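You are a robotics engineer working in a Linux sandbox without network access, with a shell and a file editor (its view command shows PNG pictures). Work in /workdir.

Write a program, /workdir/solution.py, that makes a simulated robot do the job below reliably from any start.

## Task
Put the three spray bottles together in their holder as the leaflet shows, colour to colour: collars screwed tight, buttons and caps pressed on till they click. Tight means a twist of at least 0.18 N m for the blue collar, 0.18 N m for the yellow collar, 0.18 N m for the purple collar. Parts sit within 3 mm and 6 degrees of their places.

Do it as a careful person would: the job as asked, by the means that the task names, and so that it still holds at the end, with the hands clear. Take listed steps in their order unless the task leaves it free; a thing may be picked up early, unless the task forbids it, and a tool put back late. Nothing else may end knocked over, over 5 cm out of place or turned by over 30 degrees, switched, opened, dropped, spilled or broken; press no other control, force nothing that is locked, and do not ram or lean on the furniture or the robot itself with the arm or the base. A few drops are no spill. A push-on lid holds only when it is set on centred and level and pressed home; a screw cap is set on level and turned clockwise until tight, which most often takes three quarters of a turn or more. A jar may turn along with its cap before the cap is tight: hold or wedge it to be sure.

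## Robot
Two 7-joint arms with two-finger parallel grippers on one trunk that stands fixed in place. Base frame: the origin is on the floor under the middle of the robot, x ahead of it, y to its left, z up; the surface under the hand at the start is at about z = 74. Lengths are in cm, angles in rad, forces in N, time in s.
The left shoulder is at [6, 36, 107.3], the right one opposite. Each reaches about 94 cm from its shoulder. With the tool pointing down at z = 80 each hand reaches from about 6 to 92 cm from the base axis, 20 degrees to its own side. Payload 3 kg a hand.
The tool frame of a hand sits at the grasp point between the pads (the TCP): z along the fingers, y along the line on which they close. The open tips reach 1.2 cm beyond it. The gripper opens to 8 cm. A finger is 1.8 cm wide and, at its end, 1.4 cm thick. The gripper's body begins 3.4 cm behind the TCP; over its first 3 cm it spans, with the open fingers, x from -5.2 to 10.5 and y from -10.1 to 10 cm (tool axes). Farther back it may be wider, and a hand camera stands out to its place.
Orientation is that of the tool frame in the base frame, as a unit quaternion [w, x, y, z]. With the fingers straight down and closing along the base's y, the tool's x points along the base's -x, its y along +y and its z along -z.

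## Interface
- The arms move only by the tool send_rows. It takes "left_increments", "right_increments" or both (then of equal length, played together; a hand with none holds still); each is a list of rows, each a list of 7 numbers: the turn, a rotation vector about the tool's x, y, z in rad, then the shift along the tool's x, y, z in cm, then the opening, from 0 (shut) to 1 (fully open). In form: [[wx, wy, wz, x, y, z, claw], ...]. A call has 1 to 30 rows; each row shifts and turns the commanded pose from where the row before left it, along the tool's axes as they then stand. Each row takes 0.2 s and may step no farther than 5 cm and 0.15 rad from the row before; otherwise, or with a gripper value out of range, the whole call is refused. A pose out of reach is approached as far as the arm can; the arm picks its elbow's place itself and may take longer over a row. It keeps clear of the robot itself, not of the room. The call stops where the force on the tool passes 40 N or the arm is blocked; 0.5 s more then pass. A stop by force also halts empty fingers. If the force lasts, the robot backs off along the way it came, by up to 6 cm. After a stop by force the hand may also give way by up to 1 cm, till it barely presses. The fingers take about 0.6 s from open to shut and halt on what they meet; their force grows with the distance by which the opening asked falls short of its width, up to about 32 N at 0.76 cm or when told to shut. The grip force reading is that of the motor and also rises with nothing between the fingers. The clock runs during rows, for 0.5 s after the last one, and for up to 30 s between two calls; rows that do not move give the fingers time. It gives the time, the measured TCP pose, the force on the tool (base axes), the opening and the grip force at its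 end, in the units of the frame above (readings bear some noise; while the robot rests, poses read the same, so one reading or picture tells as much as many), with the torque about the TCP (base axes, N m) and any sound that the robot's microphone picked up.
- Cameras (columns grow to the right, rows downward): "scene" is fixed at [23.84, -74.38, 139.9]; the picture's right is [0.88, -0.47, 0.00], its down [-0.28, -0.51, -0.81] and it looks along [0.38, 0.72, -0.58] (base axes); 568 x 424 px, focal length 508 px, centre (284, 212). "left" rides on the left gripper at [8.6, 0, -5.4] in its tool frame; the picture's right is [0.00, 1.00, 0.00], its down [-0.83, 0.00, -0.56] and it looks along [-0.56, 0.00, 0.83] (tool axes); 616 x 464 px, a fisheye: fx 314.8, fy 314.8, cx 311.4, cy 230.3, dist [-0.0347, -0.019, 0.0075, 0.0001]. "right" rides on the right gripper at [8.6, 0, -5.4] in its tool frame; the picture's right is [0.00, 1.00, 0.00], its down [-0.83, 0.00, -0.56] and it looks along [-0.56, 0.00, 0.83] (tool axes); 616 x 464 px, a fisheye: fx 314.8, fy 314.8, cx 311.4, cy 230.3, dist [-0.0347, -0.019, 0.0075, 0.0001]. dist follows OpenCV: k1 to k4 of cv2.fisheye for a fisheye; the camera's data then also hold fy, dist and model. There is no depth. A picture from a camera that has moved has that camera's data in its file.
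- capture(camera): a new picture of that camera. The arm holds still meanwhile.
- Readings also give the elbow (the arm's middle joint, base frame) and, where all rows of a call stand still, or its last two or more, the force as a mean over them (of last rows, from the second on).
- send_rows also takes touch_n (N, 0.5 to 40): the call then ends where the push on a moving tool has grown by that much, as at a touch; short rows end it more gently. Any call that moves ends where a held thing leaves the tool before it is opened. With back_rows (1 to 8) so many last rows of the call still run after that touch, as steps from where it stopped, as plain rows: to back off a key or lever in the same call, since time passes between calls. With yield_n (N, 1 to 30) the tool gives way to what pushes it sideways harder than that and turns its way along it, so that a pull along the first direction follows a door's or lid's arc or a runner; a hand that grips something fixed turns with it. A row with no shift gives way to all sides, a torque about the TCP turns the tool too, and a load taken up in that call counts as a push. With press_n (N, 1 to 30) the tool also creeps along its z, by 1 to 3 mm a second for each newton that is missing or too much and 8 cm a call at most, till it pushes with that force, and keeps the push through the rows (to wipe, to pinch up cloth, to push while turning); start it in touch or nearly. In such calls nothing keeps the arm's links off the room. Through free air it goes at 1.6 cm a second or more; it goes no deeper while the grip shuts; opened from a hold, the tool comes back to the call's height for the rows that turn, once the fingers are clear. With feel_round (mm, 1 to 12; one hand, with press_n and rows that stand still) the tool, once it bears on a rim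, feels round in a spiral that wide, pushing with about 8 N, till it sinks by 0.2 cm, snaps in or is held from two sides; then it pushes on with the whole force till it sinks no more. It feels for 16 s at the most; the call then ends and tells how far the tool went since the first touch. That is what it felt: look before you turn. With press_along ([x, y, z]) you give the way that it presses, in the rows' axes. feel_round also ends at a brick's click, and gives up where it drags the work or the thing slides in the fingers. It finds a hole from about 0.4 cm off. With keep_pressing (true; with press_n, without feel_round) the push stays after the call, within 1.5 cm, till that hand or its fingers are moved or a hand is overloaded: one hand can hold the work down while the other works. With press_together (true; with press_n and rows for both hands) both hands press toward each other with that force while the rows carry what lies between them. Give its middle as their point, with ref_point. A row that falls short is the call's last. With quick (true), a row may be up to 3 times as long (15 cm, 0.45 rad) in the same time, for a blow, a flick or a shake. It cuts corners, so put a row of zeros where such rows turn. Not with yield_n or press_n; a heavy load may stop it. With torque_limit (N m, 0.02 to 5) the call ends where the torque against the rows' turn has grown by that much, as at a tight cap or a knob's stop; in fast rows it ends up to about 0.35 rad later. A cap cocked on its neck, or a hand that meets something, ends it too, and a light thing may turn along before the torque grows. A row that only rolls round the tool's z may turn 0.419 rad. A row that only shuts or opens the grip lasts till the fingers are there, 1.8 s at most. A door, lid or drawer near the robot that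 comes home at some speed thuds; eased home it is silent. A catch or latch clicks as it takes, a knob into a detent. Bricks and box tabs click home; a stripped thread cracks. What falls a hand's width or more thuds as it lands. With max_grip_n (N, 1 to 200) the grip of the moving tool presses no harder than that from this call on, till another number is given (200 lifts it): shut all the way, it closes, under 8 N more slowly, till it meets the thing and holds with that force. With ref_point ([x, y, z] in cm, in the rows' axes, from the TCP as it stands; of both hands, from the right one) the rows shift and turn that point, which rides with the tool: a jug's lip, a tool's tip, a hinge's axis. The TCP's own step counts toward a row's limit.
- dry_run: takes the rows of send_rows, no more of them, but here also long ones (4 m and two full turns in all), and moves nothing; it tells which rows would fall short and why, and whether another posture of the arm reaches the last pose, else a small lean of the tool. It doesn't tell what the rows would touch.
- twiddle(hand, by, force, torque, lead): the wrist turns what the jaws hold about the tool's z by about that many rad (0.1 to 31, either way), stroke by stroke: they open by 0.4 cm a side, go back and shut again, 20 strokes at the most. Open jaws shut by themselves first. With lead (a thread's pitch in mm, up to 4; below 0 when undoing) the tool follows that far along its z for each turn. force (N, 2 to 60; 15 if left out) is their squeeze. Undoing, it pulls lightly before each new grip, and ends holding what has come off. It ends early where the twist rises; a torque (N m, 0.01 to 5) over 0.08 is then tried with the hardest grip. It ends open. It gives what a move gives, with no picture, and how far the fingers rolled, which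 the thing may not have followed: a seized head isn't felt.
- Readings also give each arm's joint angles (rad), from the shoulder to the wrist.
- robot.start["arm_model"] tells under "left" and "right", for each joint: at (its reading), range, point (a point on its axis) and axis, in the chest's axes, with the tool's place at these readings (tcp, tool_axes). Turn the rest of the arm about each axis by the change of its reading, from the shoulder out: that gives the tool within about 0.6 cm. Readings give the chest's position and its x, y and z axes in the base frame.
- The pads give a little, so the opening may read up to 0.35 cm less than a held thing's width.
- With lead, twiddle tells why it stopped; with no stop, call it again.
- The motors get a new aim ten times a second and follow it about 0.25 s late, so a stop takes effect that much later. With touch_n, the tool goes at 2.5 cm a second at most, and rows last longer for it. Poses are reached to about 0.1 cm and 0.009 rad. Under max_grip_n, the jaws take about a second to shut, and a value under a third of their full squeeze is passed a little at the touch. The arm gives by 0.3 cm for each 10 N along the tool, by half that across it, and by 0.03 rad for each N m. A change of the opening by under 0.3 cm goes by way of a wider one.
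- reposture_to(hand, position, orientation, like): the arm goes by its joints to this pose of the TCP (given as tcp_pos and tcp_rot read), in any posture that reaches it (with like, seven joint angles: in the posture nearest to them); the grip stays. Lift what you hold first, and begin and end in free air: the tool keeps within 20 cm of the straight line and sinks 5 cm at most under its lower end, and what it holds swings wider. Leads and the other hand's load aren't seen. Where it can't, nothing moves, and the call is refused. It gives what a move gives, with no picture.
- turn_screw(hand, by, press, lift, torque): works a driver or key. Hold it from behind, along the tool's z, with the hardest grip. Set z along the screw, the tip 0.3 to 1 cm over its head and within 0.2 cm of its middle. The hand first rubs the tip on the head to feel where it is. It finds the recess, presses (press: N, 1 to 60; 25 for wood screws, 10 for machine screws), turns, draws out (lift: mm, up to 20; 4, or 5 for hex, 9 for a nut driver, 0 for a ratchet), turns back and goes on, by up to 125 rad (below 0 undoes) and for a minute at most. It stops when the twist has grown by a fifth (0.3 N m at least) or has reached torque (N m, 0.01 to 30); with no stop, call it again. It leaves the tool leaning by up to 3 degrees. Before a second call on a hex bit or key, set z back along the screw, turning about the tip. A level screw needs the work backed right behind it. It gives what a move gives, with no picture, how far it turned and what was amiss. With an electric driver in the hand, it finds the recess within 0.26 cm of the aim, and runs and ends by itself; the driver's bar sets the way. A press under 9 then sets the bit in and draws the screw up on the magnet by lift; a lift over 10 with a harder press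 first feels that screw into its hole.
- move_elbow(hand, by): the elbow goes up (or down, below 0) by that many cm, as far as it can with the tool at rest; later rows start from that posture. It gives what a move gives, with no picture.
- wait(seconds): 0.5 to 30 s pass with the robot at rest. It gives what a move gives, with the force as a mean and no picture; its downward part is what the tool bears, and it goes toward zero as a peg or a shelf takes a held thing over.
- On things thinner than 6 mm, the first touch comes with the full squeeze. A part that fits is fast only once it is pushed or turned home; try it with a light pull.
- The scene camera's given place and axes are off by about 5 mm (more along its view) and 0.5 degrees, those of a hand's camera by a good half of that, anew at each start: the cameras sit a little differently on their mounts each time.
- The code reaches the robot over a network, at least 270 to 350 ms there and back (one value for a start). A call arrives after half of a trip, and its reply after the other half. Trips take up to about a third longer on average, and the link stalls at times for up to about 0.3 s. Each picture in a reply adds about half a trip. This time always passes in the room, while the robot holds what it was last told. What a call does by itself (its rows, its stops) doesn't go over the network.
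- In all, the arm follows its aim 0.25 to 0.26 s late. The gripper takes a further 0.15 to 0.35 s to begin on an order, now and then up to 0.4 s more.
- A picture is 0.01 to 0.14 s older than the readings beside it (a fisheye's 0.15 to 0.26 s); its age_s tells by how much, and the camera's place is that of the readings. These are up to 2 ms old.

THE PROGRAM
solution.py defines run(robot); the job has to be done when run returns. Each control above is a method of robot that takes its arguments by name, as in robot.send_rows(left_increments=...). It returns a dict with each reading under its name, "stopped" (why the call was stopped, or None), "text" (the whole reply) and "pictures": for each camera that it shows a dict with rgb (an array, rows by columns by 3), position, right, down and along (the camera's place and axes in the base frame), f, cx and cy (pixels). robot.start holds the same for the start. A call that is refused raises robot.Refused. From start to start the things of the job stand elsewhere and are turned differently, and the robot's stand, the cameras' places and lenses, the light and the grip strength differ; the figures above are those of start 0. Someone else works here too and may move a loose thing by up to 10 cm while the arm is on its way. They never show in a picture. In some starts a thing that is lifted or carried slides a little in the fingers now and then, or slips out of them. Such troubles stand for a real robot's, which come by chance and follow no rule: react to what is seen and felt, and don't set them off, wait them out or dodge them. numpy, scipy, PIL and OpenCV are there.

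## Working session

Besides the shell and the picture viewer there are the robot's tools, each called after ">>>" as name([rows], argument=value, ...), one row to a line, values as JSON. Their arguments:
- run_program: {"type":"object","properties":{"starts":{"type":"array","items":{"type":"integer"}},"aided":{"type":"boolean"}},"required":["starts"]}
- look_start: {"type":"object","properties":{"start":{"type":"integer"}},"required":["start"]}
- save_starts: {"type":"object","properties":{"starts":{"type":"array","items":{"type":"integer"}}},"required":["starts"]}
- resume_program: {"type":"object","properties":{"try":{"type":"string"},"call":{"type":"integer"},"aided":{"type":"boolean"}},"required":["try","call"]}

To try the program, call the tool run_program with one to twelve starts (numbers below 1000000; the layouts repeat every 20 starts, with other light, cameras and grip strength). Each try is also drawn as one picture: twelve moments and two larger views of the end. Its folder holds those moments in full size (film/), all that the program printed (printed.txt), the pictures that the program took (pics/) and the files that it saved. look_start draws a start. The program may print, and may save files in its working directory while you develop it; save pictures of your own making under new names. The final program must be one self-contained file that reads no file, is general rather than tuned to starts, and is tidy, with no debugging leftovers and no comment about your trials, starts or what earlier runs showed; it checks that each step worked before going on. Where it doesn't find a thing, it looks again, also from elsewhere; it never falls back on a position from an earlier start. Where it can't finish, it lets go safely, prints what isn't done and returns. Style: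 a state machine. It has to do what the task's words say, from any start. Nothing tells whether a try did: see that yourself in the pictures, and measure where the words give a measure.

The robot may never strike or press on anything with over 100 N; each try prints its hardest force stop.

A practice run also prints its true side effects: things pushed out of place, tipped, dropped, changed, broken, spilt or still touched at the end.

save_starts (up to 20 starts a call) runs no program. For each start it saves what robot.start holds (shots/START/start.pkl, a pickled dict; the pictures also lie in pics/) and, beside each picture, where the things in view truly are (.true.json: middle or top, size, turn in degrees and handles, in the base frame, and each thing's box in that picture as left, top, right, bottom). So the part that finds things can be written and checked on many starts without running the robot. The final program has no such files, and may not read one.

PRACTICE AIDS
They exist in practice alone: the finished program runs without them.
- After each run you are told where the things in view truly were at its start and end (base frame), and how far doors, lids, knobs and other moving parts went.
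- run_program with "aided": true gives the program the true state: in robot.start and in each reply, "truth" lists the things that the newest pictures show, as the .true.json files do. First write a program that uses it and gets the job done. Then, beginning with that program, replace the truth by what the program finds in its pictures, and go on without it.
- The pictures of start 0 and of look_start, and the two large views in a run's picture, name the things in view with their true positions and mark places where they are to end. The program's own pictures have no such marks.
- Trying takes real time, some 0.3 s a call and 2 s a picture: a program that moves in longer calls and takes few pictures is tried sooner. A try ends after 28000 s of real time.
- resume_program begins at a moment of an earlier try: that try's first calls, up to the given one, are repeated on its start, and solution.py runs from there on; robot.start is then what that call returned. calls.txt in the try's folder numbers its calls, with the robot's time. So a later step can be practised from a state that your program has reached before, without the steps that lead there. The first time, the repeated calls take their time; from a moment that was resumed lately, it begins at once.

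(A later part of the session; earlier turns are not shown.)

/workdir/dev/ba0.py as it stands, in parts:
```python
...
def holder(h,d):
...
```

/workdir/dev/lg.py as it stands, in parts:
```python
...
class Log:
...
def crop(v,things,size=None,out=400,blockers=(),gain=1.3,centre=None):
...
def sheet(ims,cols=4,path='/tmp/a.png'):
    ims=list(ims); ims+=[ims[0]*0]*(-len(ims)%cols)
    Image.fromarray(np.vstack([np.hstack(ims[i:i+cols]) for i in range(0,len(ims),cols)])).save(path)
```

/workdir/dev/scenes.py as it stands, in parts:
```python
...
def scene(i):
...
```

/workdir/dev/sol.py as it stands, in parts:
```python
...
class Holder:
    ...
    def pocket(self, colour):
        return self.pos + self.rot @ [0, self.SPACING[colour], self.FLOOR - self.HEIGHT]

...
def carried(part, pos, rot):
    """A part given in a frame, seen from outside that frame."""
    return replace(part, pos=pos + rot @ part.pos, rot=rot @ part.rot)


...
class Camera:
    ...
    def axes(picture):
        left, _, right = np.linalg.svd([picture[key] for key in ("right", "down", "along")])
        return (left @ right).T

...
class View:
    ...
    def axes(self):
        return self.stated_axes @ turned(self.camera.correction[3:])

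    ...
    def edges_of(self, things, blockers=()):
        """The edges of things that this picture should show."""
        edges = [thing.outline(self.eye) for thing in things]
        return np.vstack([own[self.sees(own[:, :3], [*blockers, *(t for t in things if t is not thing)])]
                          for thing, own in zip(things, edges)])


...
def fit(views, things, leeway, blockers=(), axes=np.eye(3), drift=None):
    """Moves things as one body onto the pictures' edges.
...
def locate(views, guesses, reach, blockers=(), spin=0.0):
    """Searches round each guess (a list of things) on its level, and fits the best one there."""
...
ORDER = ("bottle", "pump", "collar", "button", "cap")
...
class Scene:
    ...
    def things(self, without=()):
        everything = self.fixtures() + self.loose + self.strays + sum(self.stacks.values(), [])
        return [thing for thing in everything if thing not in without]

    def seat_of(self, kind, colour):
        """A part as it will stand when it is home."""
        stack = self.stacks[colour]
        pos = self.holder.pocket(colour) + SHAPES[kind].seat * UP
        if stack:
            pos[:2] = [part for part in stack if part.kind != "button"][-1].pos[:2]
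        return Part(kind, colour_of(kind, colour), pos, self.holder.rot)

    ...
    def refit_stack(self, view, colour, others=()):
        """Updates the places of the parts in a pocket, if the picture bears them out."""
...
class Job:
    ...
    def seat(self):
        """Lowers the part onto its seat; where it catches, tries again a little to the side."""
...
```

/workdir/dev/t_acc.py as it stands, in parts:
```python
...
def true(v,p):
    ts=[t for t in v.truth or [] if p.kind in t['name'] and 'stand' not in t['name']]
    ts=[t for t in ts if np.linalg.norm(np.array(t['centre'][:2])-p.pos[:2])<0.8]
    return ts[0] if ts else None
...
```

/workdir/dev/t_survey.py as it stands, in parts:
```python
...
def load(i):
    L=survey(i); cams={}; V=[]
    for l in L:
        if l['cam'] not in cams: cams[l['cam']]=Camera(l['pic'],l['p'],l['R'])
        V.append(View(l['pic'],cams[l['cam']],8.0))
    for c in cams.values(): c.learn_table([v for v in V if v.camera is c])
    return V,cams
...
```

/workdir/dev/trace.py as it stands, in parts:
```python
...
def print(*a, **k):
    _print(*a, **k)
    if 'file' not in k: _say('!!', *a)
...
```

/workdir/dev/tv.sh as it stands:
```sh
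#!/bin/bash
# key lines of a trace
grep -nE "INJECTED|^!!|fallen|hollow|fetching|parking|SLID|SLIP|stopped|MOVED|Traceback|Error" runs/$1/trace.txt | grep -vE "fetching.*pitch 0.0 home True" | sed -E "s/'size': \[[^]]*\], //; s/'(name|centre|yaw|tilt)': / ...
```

```bash
cd /workdir; cat > /tmp/v7.py <<'E'
import sys; sys.path.insert(0,'/workdir/dev')
from lg import *
L=Log('024_start101')
ims=[]
for i in (95,97,98):
    v=L[i]; h=[carried(v.job['held'],v.tool_pos,v.tool_rot)] if v.job['held'] else [v.job['part']]
    ims.append(crop(v,h+(v.scene.stacks['blue'] if i>95 else []),size=240,out=480,centre=v.eye+10*v.axes[:,2]))
sheet(ims,3)
E
python3 /tmp/v7.py; dev/tv.sh 024_start101 170 | sed -n '/fetching blue cap/,$p' | grep -v SLI | head -60
```

```text
641: fetching blue cap [ 29.64 -31.01 74. ] cost 6.04 right yaw 1.49 pitch 0.8 home True at [ 29.64 -31.01 76.88]
827:!! seat: the blue cap does not go home
845: fallen blue cap 3 24.0 [ 29.66 -30.79 75.8 ] ax [-0. 0. 1.] 0.85 |
853: fallen blue cap 3 6.0 [ 29.72 -30.78 75.8 ] ax [0. 0. 1.] 0.86 |
854: hollow top 0.01/0.69 top 0.04/1.00 top 0.01/0.96
856: fetching blue cap [ 29.72 -30.78 74. ] cost 5.58 right yaw 1.49 pitch 0.8 home True at [ 29.72 -30.78 76.88]
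889: MOVED {'spray pump', [43.3, 0.8, 81.5], -15.0, 9
890: MOVED {'blue collar', [42.9, 0.6, 84.2], 88.0, 9
891: MOVED {'spray button', [42.7, 0.2, 86.8], 82.0, 10
896: MOVED {'spray button', [43.9, 0.7, 86.7], 81.0, 4
1011: MOVED {'spray button', [43.2, 0.6, 86.7], 84.0, 5
1053: MOVED {'blue bottle', [43.6, 1.2, 80.0], -90.0, 7
1059: MOVED {'blue collar', [43.5, 0.8, 84.3], 88.0, 6
1067:!! seat: the blue cap does not go home
1085: fallen blue cap 3 24.0 [ 29.69 -31.11 75.54] ax [-0.09 -1. -0. ] 0.87 |
1093: fallen blue cap 3 6.0 [ 29.71 -31.12 75.54] ax [0.08 1. 0. ] 0.93 |
1094: hollow
1096: fetching blue cap [ 29.57 -32.92 75.54] cost 5.56 right yaw 1.49 pitch 0.8 home False at [ 29.79 -30.04 75.68]
1105: parking [33. 20. 77.23] yaw 3.09 pitch -0.50
1115: MOVED {'blue cap', [33.9, 20.0, 75.8], -49.0, 0
1122: fallen blue cap 3 24.0 [33.9 19.96 75.8 ] ax [-0. 0. 1.] 0.93 | [41.74 2.16 78.99] ax [-0. -0. -1.] 0.44 | [42.89 0.93 75.54] ax [-0.19 0.98 0. ] 0.00 |
1131: fallen blue cap 4 6.0 [33.91 19.95 75.8 ] ax [-0. 0. 1.] 0.93 |
1132: hollow top 0.01/0.69 top 0.05/0.68 top 0.02/0.69 top 0.06/0.68
1216: r678 t=1418.3 n=3 p=[45.64 2.3 88.45] y=1.16 pt=-0.86 w=2.97 f=[-0.6 0.1 4.1] mz=-0.15 stopped in row 3 (right hand): the force on the tool passed its limit at 42 N
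1217: MOVED {'yellow collar', [43.9, -7.0, 83.9], -75.0, 0
1289: r714 t=1470.9 n=2 p=[45.54 2.15 87.97] y=1.15 pt=-0.81 w=2.96 f=[-1. 1.1 3.1] mz=-0.09 stopped in row 2 (right hand): the force on the tool passed its limit at 40 N
1419: MOVED {'spray button', [44.6, -7.0, 86.7], 20.0, 4
1460:!! seat: the blue cap does not go home
1477: fallen blue cap 3 24.0 [33.86 19.89 75.54] ax [0.2 0.98 0. ] 0.92 | [41.76 2.1 78.99] ax [-0. -0. -1.] 0.53 | [42.48 1.3 75.54] ax [-0.28 0.96 0. ] 0.00 |
1486: fallen blue cap 4 6.0 [33.84 19.91 75.54] ax [0.21 0.98 0. ] 0.91 |
1487: hollow top 0.02/0.49 bottom 0.12/0.61
1489: fetching blue cap [33.47 18.15 75.54] cost 8.00 right yaw 1.36 pitch 0.0 home False at [33.94 20.4 75.54]
1498: parking [33. 20. 75.48] yaw 2.30 pitch -0.00
1508: MOVED {'blue cap', [33.4, 19.5, 75.5], 41.0, 89
1515: fallen blue cap 3 24.0 [33.41 19.43 75.54] ax [-0.66 0.75 0. ] 0.90 | [42.36 0.25 75.54] ax [-0.63 0.78 -0. ] 0.00 |
1524: fallen blue cap 4 6.0 [33.4 19.47 75.54] ax [-0.67 0.74 -0. ] 0.89 |
1525: hollow bottom 0.12/0.62 top 0.02/0.49
1527: fetching blue cap [34.61 18.13 75.54] cost 4.22 right yaw 2.30 pitch 0.8 home False at [32.68 20.28 75.68]
1537: parking [33. 20. 77.27] yaw 3.09 pitch -0.50
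1554: fallen blue cap 3 24.0 [34.37 19.68 75.8 ] ax [-0. 0. 1.] 0.87 | [41.74 2.12 78.99] ax [ 0. 0. -1.] 0.44 | [42.7 0.85 75.54] ax [-0.28 0.96 0. ] 0.00 |
1563: fallen blue cap 4 6.0 [34.36 19.69 75.8 ] ax [-0. 0. 1.] 0.91 |
1564: hollow top 0.01/0.68 top 0.04/0.69 top 0.01/0.68 top 0.06/0.68
1624: MOVED {'blue collar', [43.4, 1.4, 84.0], 88.0, 3
1625: MOVED {'spray button', [43.2, 1.4, 86.6], 77.0, 3
1676: r926 t=1820.4 n=2 p=[45.59 2.47 88.41] y=1.14 pt=-0.82 w=2.95 f=[1.2 0. 1.6] mz=0.01 press_n=12 feel_round=3 the right tool went since the first touch: [0.07, 0.09,
1702: r939 t=1834.2 n=2 p=[45.5 2.57 87.96] y=1.13 pt=-0.83 w=2.94 f=[-1.2 0.3 3. ] mz=-0.06 stopped in row 2 (right hand): the force on the tool passed its limit at 40 N
1768: r972 t=1877.7 n=2 p=[45.44 2.73 85.38] y=1.04 pt=-1.01 w=2.94 f=[0.6 1.2 0.9] mz=0.0 press_n=12 feel_round=3 the right tool went since the first touch: [0.32, 0.07,
1771: r975 t=1884.1 n=6 p=[45.59 2.82 85.31] y=1.04 pt=-1.01 w=2.94 f=[-0.7 -0.2 4.1] mz=-0.01 press_n=25 stopped in row 6 (right hand): the force on the tool passed its 
1775: MOVED {'blue cap', [49.2, 45.2, 75.6], 102.0, 90
1780: MOVED {'blue cap', [48.5, 48.4, 75.5], -85.0, 89
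1786:!! release: the blue cap does not sit right
1798: fallen blue cap 3 24.0 [41.99 -0.32 75.54] ax [1. 0. 0.] 0.00 |
1806: fallen blue cap 3 24.0
1814: fallen blue cap 3 24.0 [44.88 1.57 75.54] ax [-0.15 0.99 0. ] 0.00 |
1822: fallen blue cap 3 24.0
1831: fallen blue cap 3 24.0 [41.74 1.23 78.99] ax [ 0. 0. -1.] 0.45 | [41.8 1.31 78.99] ax [-0. 0. -1.] 0.45 |
1840: fallen blue cap 4 6.0 [41.97 2.93 75.54] ax [ 0.99 -0.13 0. ] 0.00 |
1841: hollow
1852: fallen blue cap 3 24.0 [48.45 48.45 75.54] ax [1. 0.1 0. ] 0.80 | [48.45 48.45 75.54] ax [1. 0.1 0. ] 0.80 | [57.56 65.09 81.19] ax [ 0.43 0.84 -0.33] 0.47 |
1861: fallen blue cap 4 6.0 [48.44 48.4 75.54] ax [0.99 0.12 0. ] 0.73 | [48.44 48.4 75.54] ax [0.99 0.12 0. ] 0.73 |
```

View /tmp/a.png

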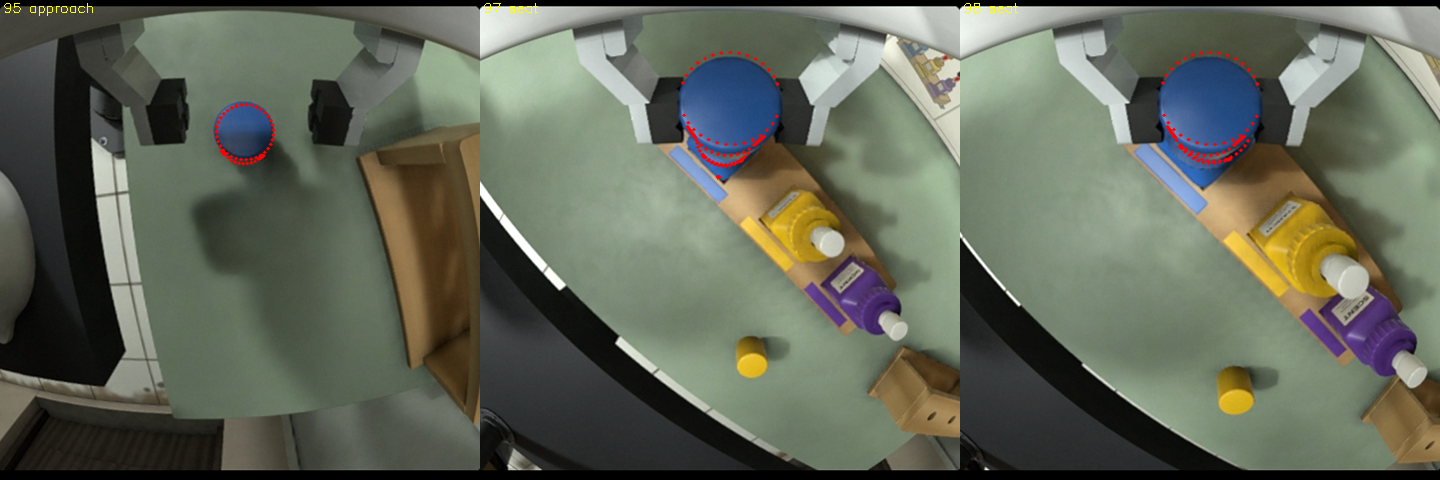

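```bash
cd /workdir; cat > /tmp/t1.py <<'E'
import sys; sys.path.insert(0,'/workdir/dev')
from lg import *
R=[]
for s in range(100,110):
    L=Log(f'024_start{s}')
    for i in range(len(L)):
        l=L.L[i]
        if l['tag']!='seat' or not l['job']['held'] or l['job']['held'][1]['kind']=='bottle': continue
        if s==101 and i>98: break
        v=L[i]; sc=v.scene; kind,colour=v.job['steps'][0]; held=carried(v.job['held'],v.tool_pos,v.tool_rot)
        stack=sc.stacks[colour]; blockers=sc.things(without=stack)+[held]
        n=len(v.edges_of(stack,blockers)); before=stack[-1].pos.copy()
        found,_=locate([v],[stack],0.35,blockers); found,sup=fit([v],found,(0.1,0.1,0,0,0,0.04),blockers)
        sc.refit_stack(v,colour,[held]); seat=sc.seat_of(kind,colour)
        pitch=math.atan2(v.tool_rot[2,0],-v.tool_rot[2,2])
        R.append((s,i,ORDER.index(kind),pitch,n,sup,np.linalg.norm((seat.pos-sc.holder.pocket(colour))[:2]),np.linalg.norm((found[-1].pos-before)[:2])))
R=np.array(R); np.save('/tmp/R.npy',R)
for k in range(1,5):
    r=R[R[:,2]==k]; print(ORDER[k],len(r))
    for j,nm in ((4,'n'),(5,'sup'),(6,'frompocket'),(7,'step')): print('  ',nm,np.percentile(r[:,j],(0,5,25,50,75,95,100)))
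print(R[(R[:,6]>0.25)|(R[:,4]<60)|(R[:,5]<0.55)])
E
python3 /tmp/t1.py; for s in 100 102 103 104 105 106 107 108 109; do echo -n "$s: "; awk '/^SEAT/{k=$2;n=0} /align home/{n++} /^RELEASE/{printf "%s ", n}' runs/024_start$s/trace.txt; grep -c SLID runs/024_start$s/trace.txt; done
```

```text
pump 65
   n [37. 38. 46. 47. 61. 63. 83.]
   sup [0.74 0.81 0.89 0.91 0.97 1.   1.  ]
   frompocket [0.01 0.01 0.04 0.06 0.09 0.11 0.13]
   step [0.01 0.02 0.03 0.04 0.06 0.08 0.13]
collar 87
   n [  6.    6.   30.   54.   73.5  96.  118. ]
   sup [0.   0.   0.79 0.93 0.98 1.   1.  ]
   frompocket [0.02 0.03 0.07 0.1  0.13 0.2  0.26]
   step [0.01 0.01 0.02 0.04 0.07 0.37 0.48]
button 65
   n [ 57.  103.6 144.  150.  163.  169.  172. ]
   sup [0.69 0.71 0.76 0.83 0.87 0.9  0.9 ]
   frompocket [0.   0.01 0.02 0.04 0.06 0.08 0.11]
   step [0.   0.01 0.02 0.03 0.04 0.1  0.13]
cap 57
   n [ 36.   56.6  85.   87.  136.  163.6 169. ]
   sup [0.49 0.64 0.79 0.84 0.92 0.95 0.97]
   frompocket [0.   0.02 0.03 0.04 0.07 0.19 0.95]
   step [0.   0.01 0.03 0.04 0.06 0.17 0.5 ]
[[100.    29.     1.    -0.    47.     0.89   0.06   0.05]
 [100.    30.     1.     0.01  38.     0.92   0.06   0.07]
 [100.    33.     1.     0.    47.     0.91   0.06   0.01]
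 [100.    34.     1.     0.    38.     1.     0.06   0.03]
 [100.    37.     1.    -0.    47.     0.81   0.05   0.06]
 [100.    42.     2.     0.    30.     0.97   0.07   0.01]
 [100.    54.     2.    -0.    30.     1.     0.07   0.03]
 [101.    46.     1.     0.01  46.     0.91   0.06   0.07]
 [101.    50.     1.    -0.    45.     0.91   0.1    0.11]
 [101.    55.     1.     0.01  44.     0.95   0.04   0.03]
 [101.    60.     2.    -0.    30.     0.97   0.04   0.04]
 [101.    61.     2.    -0.    30.     0.97   0.04   0.01]
 [101.    66.     2.     0.21  38.     0.87   0.2    0.07]
 [101.    67.     2.     0.21   6.     0.     0.2    0.37]
 [101.    68.     2.     0.2    6.     0.     0.2    0.37]
 [101.    69.     2.     0.21   6.     0.     0.2    0.37]
 [101.    70.     2.     0.21   6.     0.     0.2    0.37]
 [101.    71.     2.     0.21   6.     0.     0.2    0.38]
 [101.    72.     2.     0.2    6.     0.     0.2    0.48]
 [101.    78.     2.    -0.    54.     0.93   0.04   0.05]
 [101.    79.     2.    -0.    54.     0.91   0.07   0.04]
 [101.    96.     4.     0.8   41.     0.49   0.54   0.46]
 [101.    97.     4.     0.8   47.     0.57   0.47   0.5 ]
 [101.    98.     4.     0.81  36.     0.59   0.95   0.44]
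 [102.    29.     1.     0.01  46.     0.85   0.07   0.08]
 [102.    33.     1.    -0.    47.     0.96   0.1    0.03]
 [102.    34.     1.    -0.    39.     0.97   0.11   0.02]
 [102.    37.     1.    -0.    44.     0.91   0.08   0.08]
 [102.    38.     1.    -0.01  37.     0.84   0.07   0.03]
 [102.    42.     2.     0.01  30.     0.97   0.02   0.04]
 [102.    48.     2.     0.    30.     1.     0.13   0.11]
 [102.    49.     2.     0.01  54.     0.96   0.13   0.01]
 [102.    55.     2.     0.    30.     0.97   0.08   0.02]
 [102.    85.     4.     0.35  59.     0.74   0.04   0.04]
 [103.    29.     1.     0.01  47.     0.83   0.07   0.03]
 [103.    33.     1.     0.    46.     0.96   0.1    0.03]
 [103.    34.     1.     0.    38.     0.97   0.13   0.04]
 [103.    37.     1.    -0.01  46.     0.89   0.01   0.05]
 [103.    42.     2.    -0.21  54.     0.96   0.09   0.07]
 [103.    48.     2.    -0.01  30.     1.     0.02   0.04]
 [103.    54.     2.     0.01  30.     0.97   0.08   0.04]
 [103.    55.     2.     0.    30.     0.93   0.08   0.01]
 [103.    70.     3.     0.64  57.     0.76   0.04   0.03]
 [104.    29.     1.     0.    47.     0.89   0.05   0.04]
 [104.    33.     1.    -0.    46.     0.96   0.11   0.03]
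 [104.    37.     1.    -0.    46.     0.85   0.09   0.06]
 [104.    42.     2.     0.    30.     1.     0.11   0.04]
 [104.    43.     2.     0.    30.     1.     0.1    0.01]
 [104.    44.     2.     0.    30.     1.     0.08   0.02]
 [104.    45.     2.     0.    30.     1.     0.09   0.01]
 [104.    51.     2.     0.    30.     1.     0.09   0.03]
 [104.    57.     2.    -0.    30.     1.     0.11   0.03]
 [105.    31.     1.     0.    45.     0.96   0.09   0.06]
 [105.    32.     1.     0.    38.     1.     0.12   0.04]
 [105.    35.     1.    -0.    49.     0.9    0.05   0.04]
 [105.    37.     1.    -0.    38.     1.     0.01   0.01]
 [105.    45.     2.     0.01  54.     1.     0.14   0.03]
 [105.    51.     2.    -0.01  54.     0.98   0.13   0.12]
 [105.    57.     2.    -0.01  54.     0.96   0.05   0.05]
 [105.    58.     2.    -0.    54.     0.93   0.04   0.02]
 [105.    59.     2.    -0.01  54.     0.94   0.02   0.02]
 [105.    60.     2.    -0.01  54.     0.94   0.03   0.01]
 [106.    30.     1.     0.    47.     0.91   0.03   0.02]
 [106.    34.     1.    -0.01  46.     0.83   0.06   0.01]
 [106.    38.     1.    -0.    47.     0.81   0.03   0.03]
 [106.    44.     2.    -0.    30.     0.97   0.05   0.03]
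 [106.    50.     2.    -0.01  54.     0.98   0.11   0.09]
 [106.    51.     2.    -0.    54.     0.98   0.12   0.02]
 [106.    52.     2.    -0.01  54.     0.91   0.09   0.03]
 [106.    53.     2.    -0.    54.     1.     0.08   0.01]
 [106.    54.     2.    -0.01  54.     1.     0.11   0.03]
 [106.    55.     2.    -0.    54.     0.96   0.13   0.04]
 [106.    56.     2.    -0.    54.     0.96   0.08   0.07]
 [106.    62.     2.     0.    30.     1.     0.15   0.03]
 [106.    63.     2.     0.01  30.     0.93   0.14   0.02]
 [107.    37.     1.    -0.    47.     0.85   0.13   0.13]
 [107.    38.     1.    -0.    49.     0.8    0.11   0.11]
 [107.    42.     1.     0.    46.     0.98   0.04   0.06]
 [107.    46.     1.    -0.    46.     0.74   0.07   0.04]
 [107.    51.     2.    -0.    30.     0.97   0.04   0.02]
 [107.    57.     2.    -0.01  30.     1.     0.1    0.06]
 [107.    62.     2.     0.    88.     0.79   0.26   0.14]
 [107.    63.     2.     0.    30.     1.     0.21   0.05]
 [107.    64.     2.     0.    30.     0.97   0.23   0.04]
 [107.    65.     2.     0.    30.     1.     0.2    0.03]
 [108.    29.     1.    -0.01  47.     0.85   0.05   0.03]
 [108.    33.     1.    -0.    47.     0.98   0.02   0.07]
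 [108.    34.     1.    -0.    49.     0.9    0.09   0.02]
 [108.    38.     1.     0.01  46.     0.89   0.06   0.04]
 [108.    39.     1.    -0.    38.     0.92   0.05   0.01]
 [108.    43.     2.     0.01  30.     1.     0.11   0.06]
 [108.   103.     2.    -0.    30.     1.     0.09   0.01]
 [108.   104.     2.     0.    30.     1.     0.07   0.02]
 [109.    33.     1.    -0.    49.     0.9    0.01   0.02]
 [109.    37.     1.     0.    49.     0.86   0.04   0.07]
 [109.    38.     1.     0.    49.     0.78   0.02   0.07]
 [109.    43.     2.     0.01  54.     0.94   0.1    0.11]
 [109.    44.     2.     0.01  54.     0.93   0.13   0.03]
 [109.    49.     2.     0.2   43.     0.82   0.13   0.06]
 [109.    50.     2.     0.2    6.     0.     0.13   0.13]
 [109.    51.     2.     0.2    6.     0.     0.13   0.28]
 [109.    57.     2.     0.    30.     0.97   0.09   0.04]
 [109.    58.     2.     0.01  30.     1.     0.09   0.05]]
100: 1 1 1 1 1 1 1 1 1 1 1 2 1 1 1 0
102: 1 1 1 1 1 1 1 2 1 1 1 1 1 1 1 0
103: 1 1 1 1 1 1 1 1 2 1 1 1 1 1 1 2
104: 1 1 1 1 1 1 4 1 1 1 1 1 1 1 1 0
105: 1 1 1 1 1 1 1 1 4 1 1 2 2 1 1 2
106: 1 1 1 1 1 1 1 6 2 1 1 1 1 1 1 2
107: 1 1 1 1 1 1 1 1 2 1 2 1 1 1 2
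108: 1 1 1 1 1 1 1 2 1 1 1 1 2
109: 1 1 1 1 1 1 2 2 2 1 2 2 1 1 1 1
```

```bash
cd /workdir; for x in "106 yellow" "104 blue" "105 purple"; do set -- $x; awk "/^SEAT.*collar', '$2/{p=1} p&&/^RELEASE/{exit} p" runs/024_start$1/trace.txt | grep -vE "held \[|align home" | sed -E 's/ call [0-9]+//; s/ t=[0-9.]+ n=[0-9]+//; s/ pt=.* f=/ f=/; s/ mz=.*touch_n/ tn/; s/ mz=.*//; s/ yaw [-0-9.]+//' | cut -c1-120; done
```

```text
SEAT [('collar', 'yellow')] cpu 37
   look #49 TRUE [53.7, -11.8, 89.7] foot 88.5 tilt 0 DIN [-0.04  0.02 -0.07]
   sight_seat [ 53.75 -11.89  82.8 ] err [ 0.04 -0.12 -5.74]
   r189 p=[ 53.52 -11.78  86.26] y=0.79 f=[-0.4  0.3 -0.1] tn=4
   look #50 TRUE [53.6, -11.7, 85.9] foot 84.8 tilt 0 DIN [-0.08  0.05 -0.01]
   sight_seat [ 53.72 -11.98  82.8 ] err [ 0.12 -0.26 -2.01]
   r191 p=[ 53.64 -12.08  86.19] y=0.79 f=[0.4 0.1 0.4] tn=4
   look #51 TRUE [53.7, -12.0, 85.9] foot 84.7 tilt 0 DIN [-0.08  0.04 -0.08]
   sight_seat [ 53.71 -11.98  82.8 ] err [ 0.02  0.02 -1.93]
   r193 p=[ 53.75 -12.12  85.44] y=0.79 f=[-0.4  0.2  1.4] tn=3 TOUCH
   r194 p=[ 53.77 -12.15  86.19] y=0.79 f=[ 0.7  0.2 -0.3]
   look #52 TRUE [53.8, -12.1, 85.9] foot 84.7 tilt 0 DIN [-0.01  0.02 -0.07]
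   sight_seat [ 53.74 -11.98  82.8 ] err [-0.09  0.06 -1.94]
   r196 p=[ 53.64 -12.04  86.3 ] y=0.79 f=[ 0.5  0.5 -1.6] tn=4
   r197 p=[ 53.62 -12.06  85.45] y=0.79 f=[ 0.4 -0.8  0. ] tn=3 TOUCH
   r198 p=[ 53.62 -12.05  86.17] y=0.79 f=[-0.6  0.1  0. ]
   look #53 TRUE [53.7, -12.0, 85.8] foot 84.7 tilt 0 DIN [-0.04  0.04 -0.01]
   sight_seat [ 53.75 -11.99  82.8 ] err [ 0.03 -0.01 -1.9 ]
   r200 p=[ 53.65 -12.06  85.45] y=0.79 f=[ 0.  -0.3  0.5] tn=3 TOUCH
   r201 p=[ 53.66 -12.05  86.28] y=0.79 f=[ 0.1 -0.3  0. ]
   look #54 TRUE [53.7, -12.0, 85.9] foot 84.8 tilt 0 DIN [-0.01  0.02 -0.04]
   sight_seat [ 53.73 -11.96  82.8 ] err [ 0.01 -0.02 -1.97]
   r203 p=[ 53.57 -12.12  85.48] y=0.79 f=[-0.6  0.5  0.3] tn=3 TOUCH
   r204 p=[ 53.56 -12.12  86.19] y=0.79 f=[-1.1 -1.3 -0.8]
   look #55 TRUE [53.6, -12.1, 85.9] foot 84.7 tilt 1 DIN [-0.02  0.02 -0.08]
   sight_seat [ 53.7  -11.98  82.8 ] err [ 0.09  0.08 -1.93]
   r206 p=[ 53.59 -12.07  85.47] y=0.79 f=[-0.3 -0.5  1. ] tn=3 TOUCH
   r207 p=[ 53.6  -12.1   86.16] y=0.79 f=[0.1 0.3 0.7]
   look #56 TRUE [53.7, -12.0, 85.9] foot 84.7 tilt 1 DIN [-0.07  0.06 -0.08]
   sight_seat [ 53.76 -11.97  82.8 ] err [ 0.06  0.06 -1.93]
   r209 p=[ 53.72 -12.03  86.2 ] y=0.79 f=[ 0.6  0.3 -0.3] tn=4
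   r210 p=[ 53.78 -12.02  84.87] y=0.79 f=[ 0.2  0.7 -0.5] tn=3 TOUCH
SEAT [('collar', 'blue')] cpu 27
   look #41 TRUE [53.9, -3.7, 89.4] foot 88.3 tilt 0 DIN [-0.1   0.02 -0.01]
   sight_seat [53.88 -3.61 82.8 ] err [-0.04  0.09 -5.5 ]
   r146 p=[53.8  -3.67 86.25] y=0.98 f=[0.1 0.5 0.2] tn=4
   look #42 TRUE [53.8, -3.6, 85.9] foot 84.8 tilt 0 DIN [-0.15  0.08 -0.01]
   sight_seat [53.84 -3.63 82.8 ] err [ 0.01  0.04 -2.  ]
   r148 p=[53.85 -3.68 85.49] y=0.98 f=[-0.2  0.4  1.3] tn=3 TOUCH
   r149 p=[53.82 -3.66 86.18] y=0.99 f=[ 1.3  0.9 -0.3]
   look #43 TRUE [53.9, -3.6, 85.8] foot 84.7 tilt 0 DIN [-0.17  0.02  0.02]
   sight_seat [53.84 -3.62 82.8 ] err [-0.03  0.04 -1.93]
   r151 p=[53.88 -3.66 85.49] y=0.98 f=[-0.5  0.1  1.2] tn=3 TOUCH
   r152 p=[53.84 -3.68 86.13] y=0.98 f=[0.4 1.1 0. ]
   look #44 TRUE [53.9, -3.6, 85.8] foot 84.6 tilt 0 DIN [-0.14  0.04 -0.03]
   sight_seat [53.85 -3.61 82.8 ] err [-0.05  0.04 -1.88]
   r154 p=[53.87 -3.68 85.49] y=0.98 f=[-0.1 -0.9  0.9] tn=3 TOUCH
   r155 p=[53.87 -3.67 86.23] y=0.98 f=[-0.2 -0.5 -0.9]
   look #45 TRUE [53.9, -3.7, 85.9] foot 84.7 tilt 0 DIN [-0.07  0.   -0.06]
   sight_seat [53.86 -3.61 82.8 ] err [-0.05  0.05 -1.95]
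   r157 p=[53.88 -3.67 86.22] y=0.98 f=[-0.6  0.8  0.3] tn=4
   r158 p=[53.83 -3.49 84.89] y=0.98 f=[-0.3 -0.4 -0.2] tn=3 TOUCH
SEAT [('collar', 'purple')] cpu 31
   look #56 TRUE [48.7, -20.3, 89.7] foot 88.6 tilt 0 DIN [-0.07 -0.05  0.06]
   sight_seat [ 48.8  -20.54  82.8 ] err [ 0.16 -0.24 -5.83]
   r224 p=[ 48.83 -20.68  86.1 ] y=0.78 f=[ 0.6  0.6 -0.6] tn=4
   look #57 TRUE [48.9, -20.7, 85.9] foot 84.7 tilt 0 DIN [-0.06 -0.1   0.  ]
   sight_seat [ 48.76 -20.57  82.8 ] err [-0.05  0.09 -1.98]
   r226 p=[ 48.79 -20.53  86.1 ] y=0.78 f=[-0.4  0.9 -1.1] tn=4
   r227 p=[ 48.87 -20.59  85.35] y=0.78 f=[ 0.   0.6 -0.3] tn=3 TOUCH
   r228 p=[ 48.88 -20.58  85.94] y=0.78 f=[ 1.1 -0.1  0.8]
   look #58 TRUE [48.9, -20.6, 85.7] foot 84.6 tilt 0 DIN [-0.02 -0.04  0.03]
   sight_seat [ 48.78 -20.57  82.8 ] err [-0.09  0.01 -1.81]
   r230 p=[ 48.79 -20.56  86.11] y=0.78 f=[ 0.7 -0.1 -0.1] tn=4
   r231 p=[ 48.67 -20.58  85.36] y=0.78 f=[-0.1  0.  -0.1] tn=3 TOUCH
   r232 p=[ 48.67 -20.58  86.04] y=0.78 f=[-0.5 -0.1  0.1]
   look #59 TRUE [48.7, -20.6, 85.8] foot 84.7 tilt 0 DIN [-0.02 -0.06  0.04]
   sight_seat [ 48.78 -20.54  82.8 ] err [ 0.11  0.   -1.91]
   r234 p=[ 48.79 -20.63  86.09] y=0.78 f=[-0.9 -0.3  0.3] tn=4
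   r235 p=[ 48.89 -20.62  85.35] y=0.78 f=[-1.5  0.6 -0.3] tn=3 TOUCH
   r236 p=[ 48.8  -20.61  86.03] y=0.78 f=[-0.5 -0.2 -0.1]
   look #60 TRUE [48.9, -20.6, 85.8] foot 84.7 tilt 0 DIN [-0.07 -0.08  0.02]
   sight_seat [ 48.77 -20.55  82.8 ] err [-0.04  0.02 -1.9 ]
   r238 p=[ 48.95 -20.56  86.02] y=0.78 f=[-0.8  0.3 -0.7] tn=4
   r239 p=[ 48.81 -20.57  84.77] y=0.78 f=[ 0.   0.  -0.4] tn=3 TOUCH
```

```bash
cd /workdir; cat > /tmp/t2.py <<'E'
import json,glob,collections
M=collections.defaultdict(list)
for f in glob.glob('shots/*/pics/*.true.json')+glob.glob('shots/*/*.true.json'):
    d=json.load(open(f)); d=d if isinstance(d,list) else d.get('things',d)
    for t in d:
        c=t.get('centre') or t.get('top'); M[t['name']].append((*c,t.get('foot_top_z',[0,0])[1]))
import numpy as np
for k,v in M.items():
    v=np.array(v); print(k,len(v),v.min(0),v.max(0))
E
python3 /tmp/t2.py; ls shots/7 shots/7/pics
```

```text
blue bottle 60 [35.4 -8.8 78.6 83.2] [63.4 51.9 78.6 83.2]
spray pump 180 [ 41.7 -51.2  80.9  86.3] [ 75.2 -16.5  80.9  86.3]
yellow bottle 60 [ 28.7 -20.9  78.6  83.2] [82.  44.4 78.6 83.2]
purple bottle 60 [32.7 -8.3 78.6 83.2] [66.8 47.4 78.6 83.2]
blue collar 60 [ 30.5 -16.   75.1  76.3] [70.6 46.7 75.1 76.3]
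spray button 180 [ 25.1 -52.6  74.7  75.5] [74.4 14.1 74.7 75.5]
blue cap 60 [ 29.7 -54.3  75.8  77.7] [72.1 -2.4 75.8 77.7]
yellow collar 60 [27.5 -7.6 75.1 76.3] [73.  43.7 75.1 76.3]
yellow cap 60 [ 27.6 -51.3  75.8  77.7] [72.1  5.2 75.8 77.7]
purple collar 60 [ 27.3 -13.2  75.1  76.3] [78.4 45.1 75.1 76.3]
purple cap 60 [ 27.5 -50.1  75.8  77.7] [78.6  7.4 75.8 77.7]
pump stand 42 [ 50.1 -45.7  78.8  83.7] [ 73.6 -21.7  78.8  83.7]
spray leaflet 9 [ 73.4 -10.6  87.3 100.5] [ 81.2  -0.4  87.3 100.5]
blue sock peg 9 [51.4 49.1 78.8 82. ] [61.4 64.1 78.8 82. ]
shots/7:
pics
start.pkl

shots/7/pics:
000_left.json
000_left.png
000_left.true.json
000_right.json
000_right.png
000_right.true.json
000_scene.json
000_scene.png
000_scene.true.json
```

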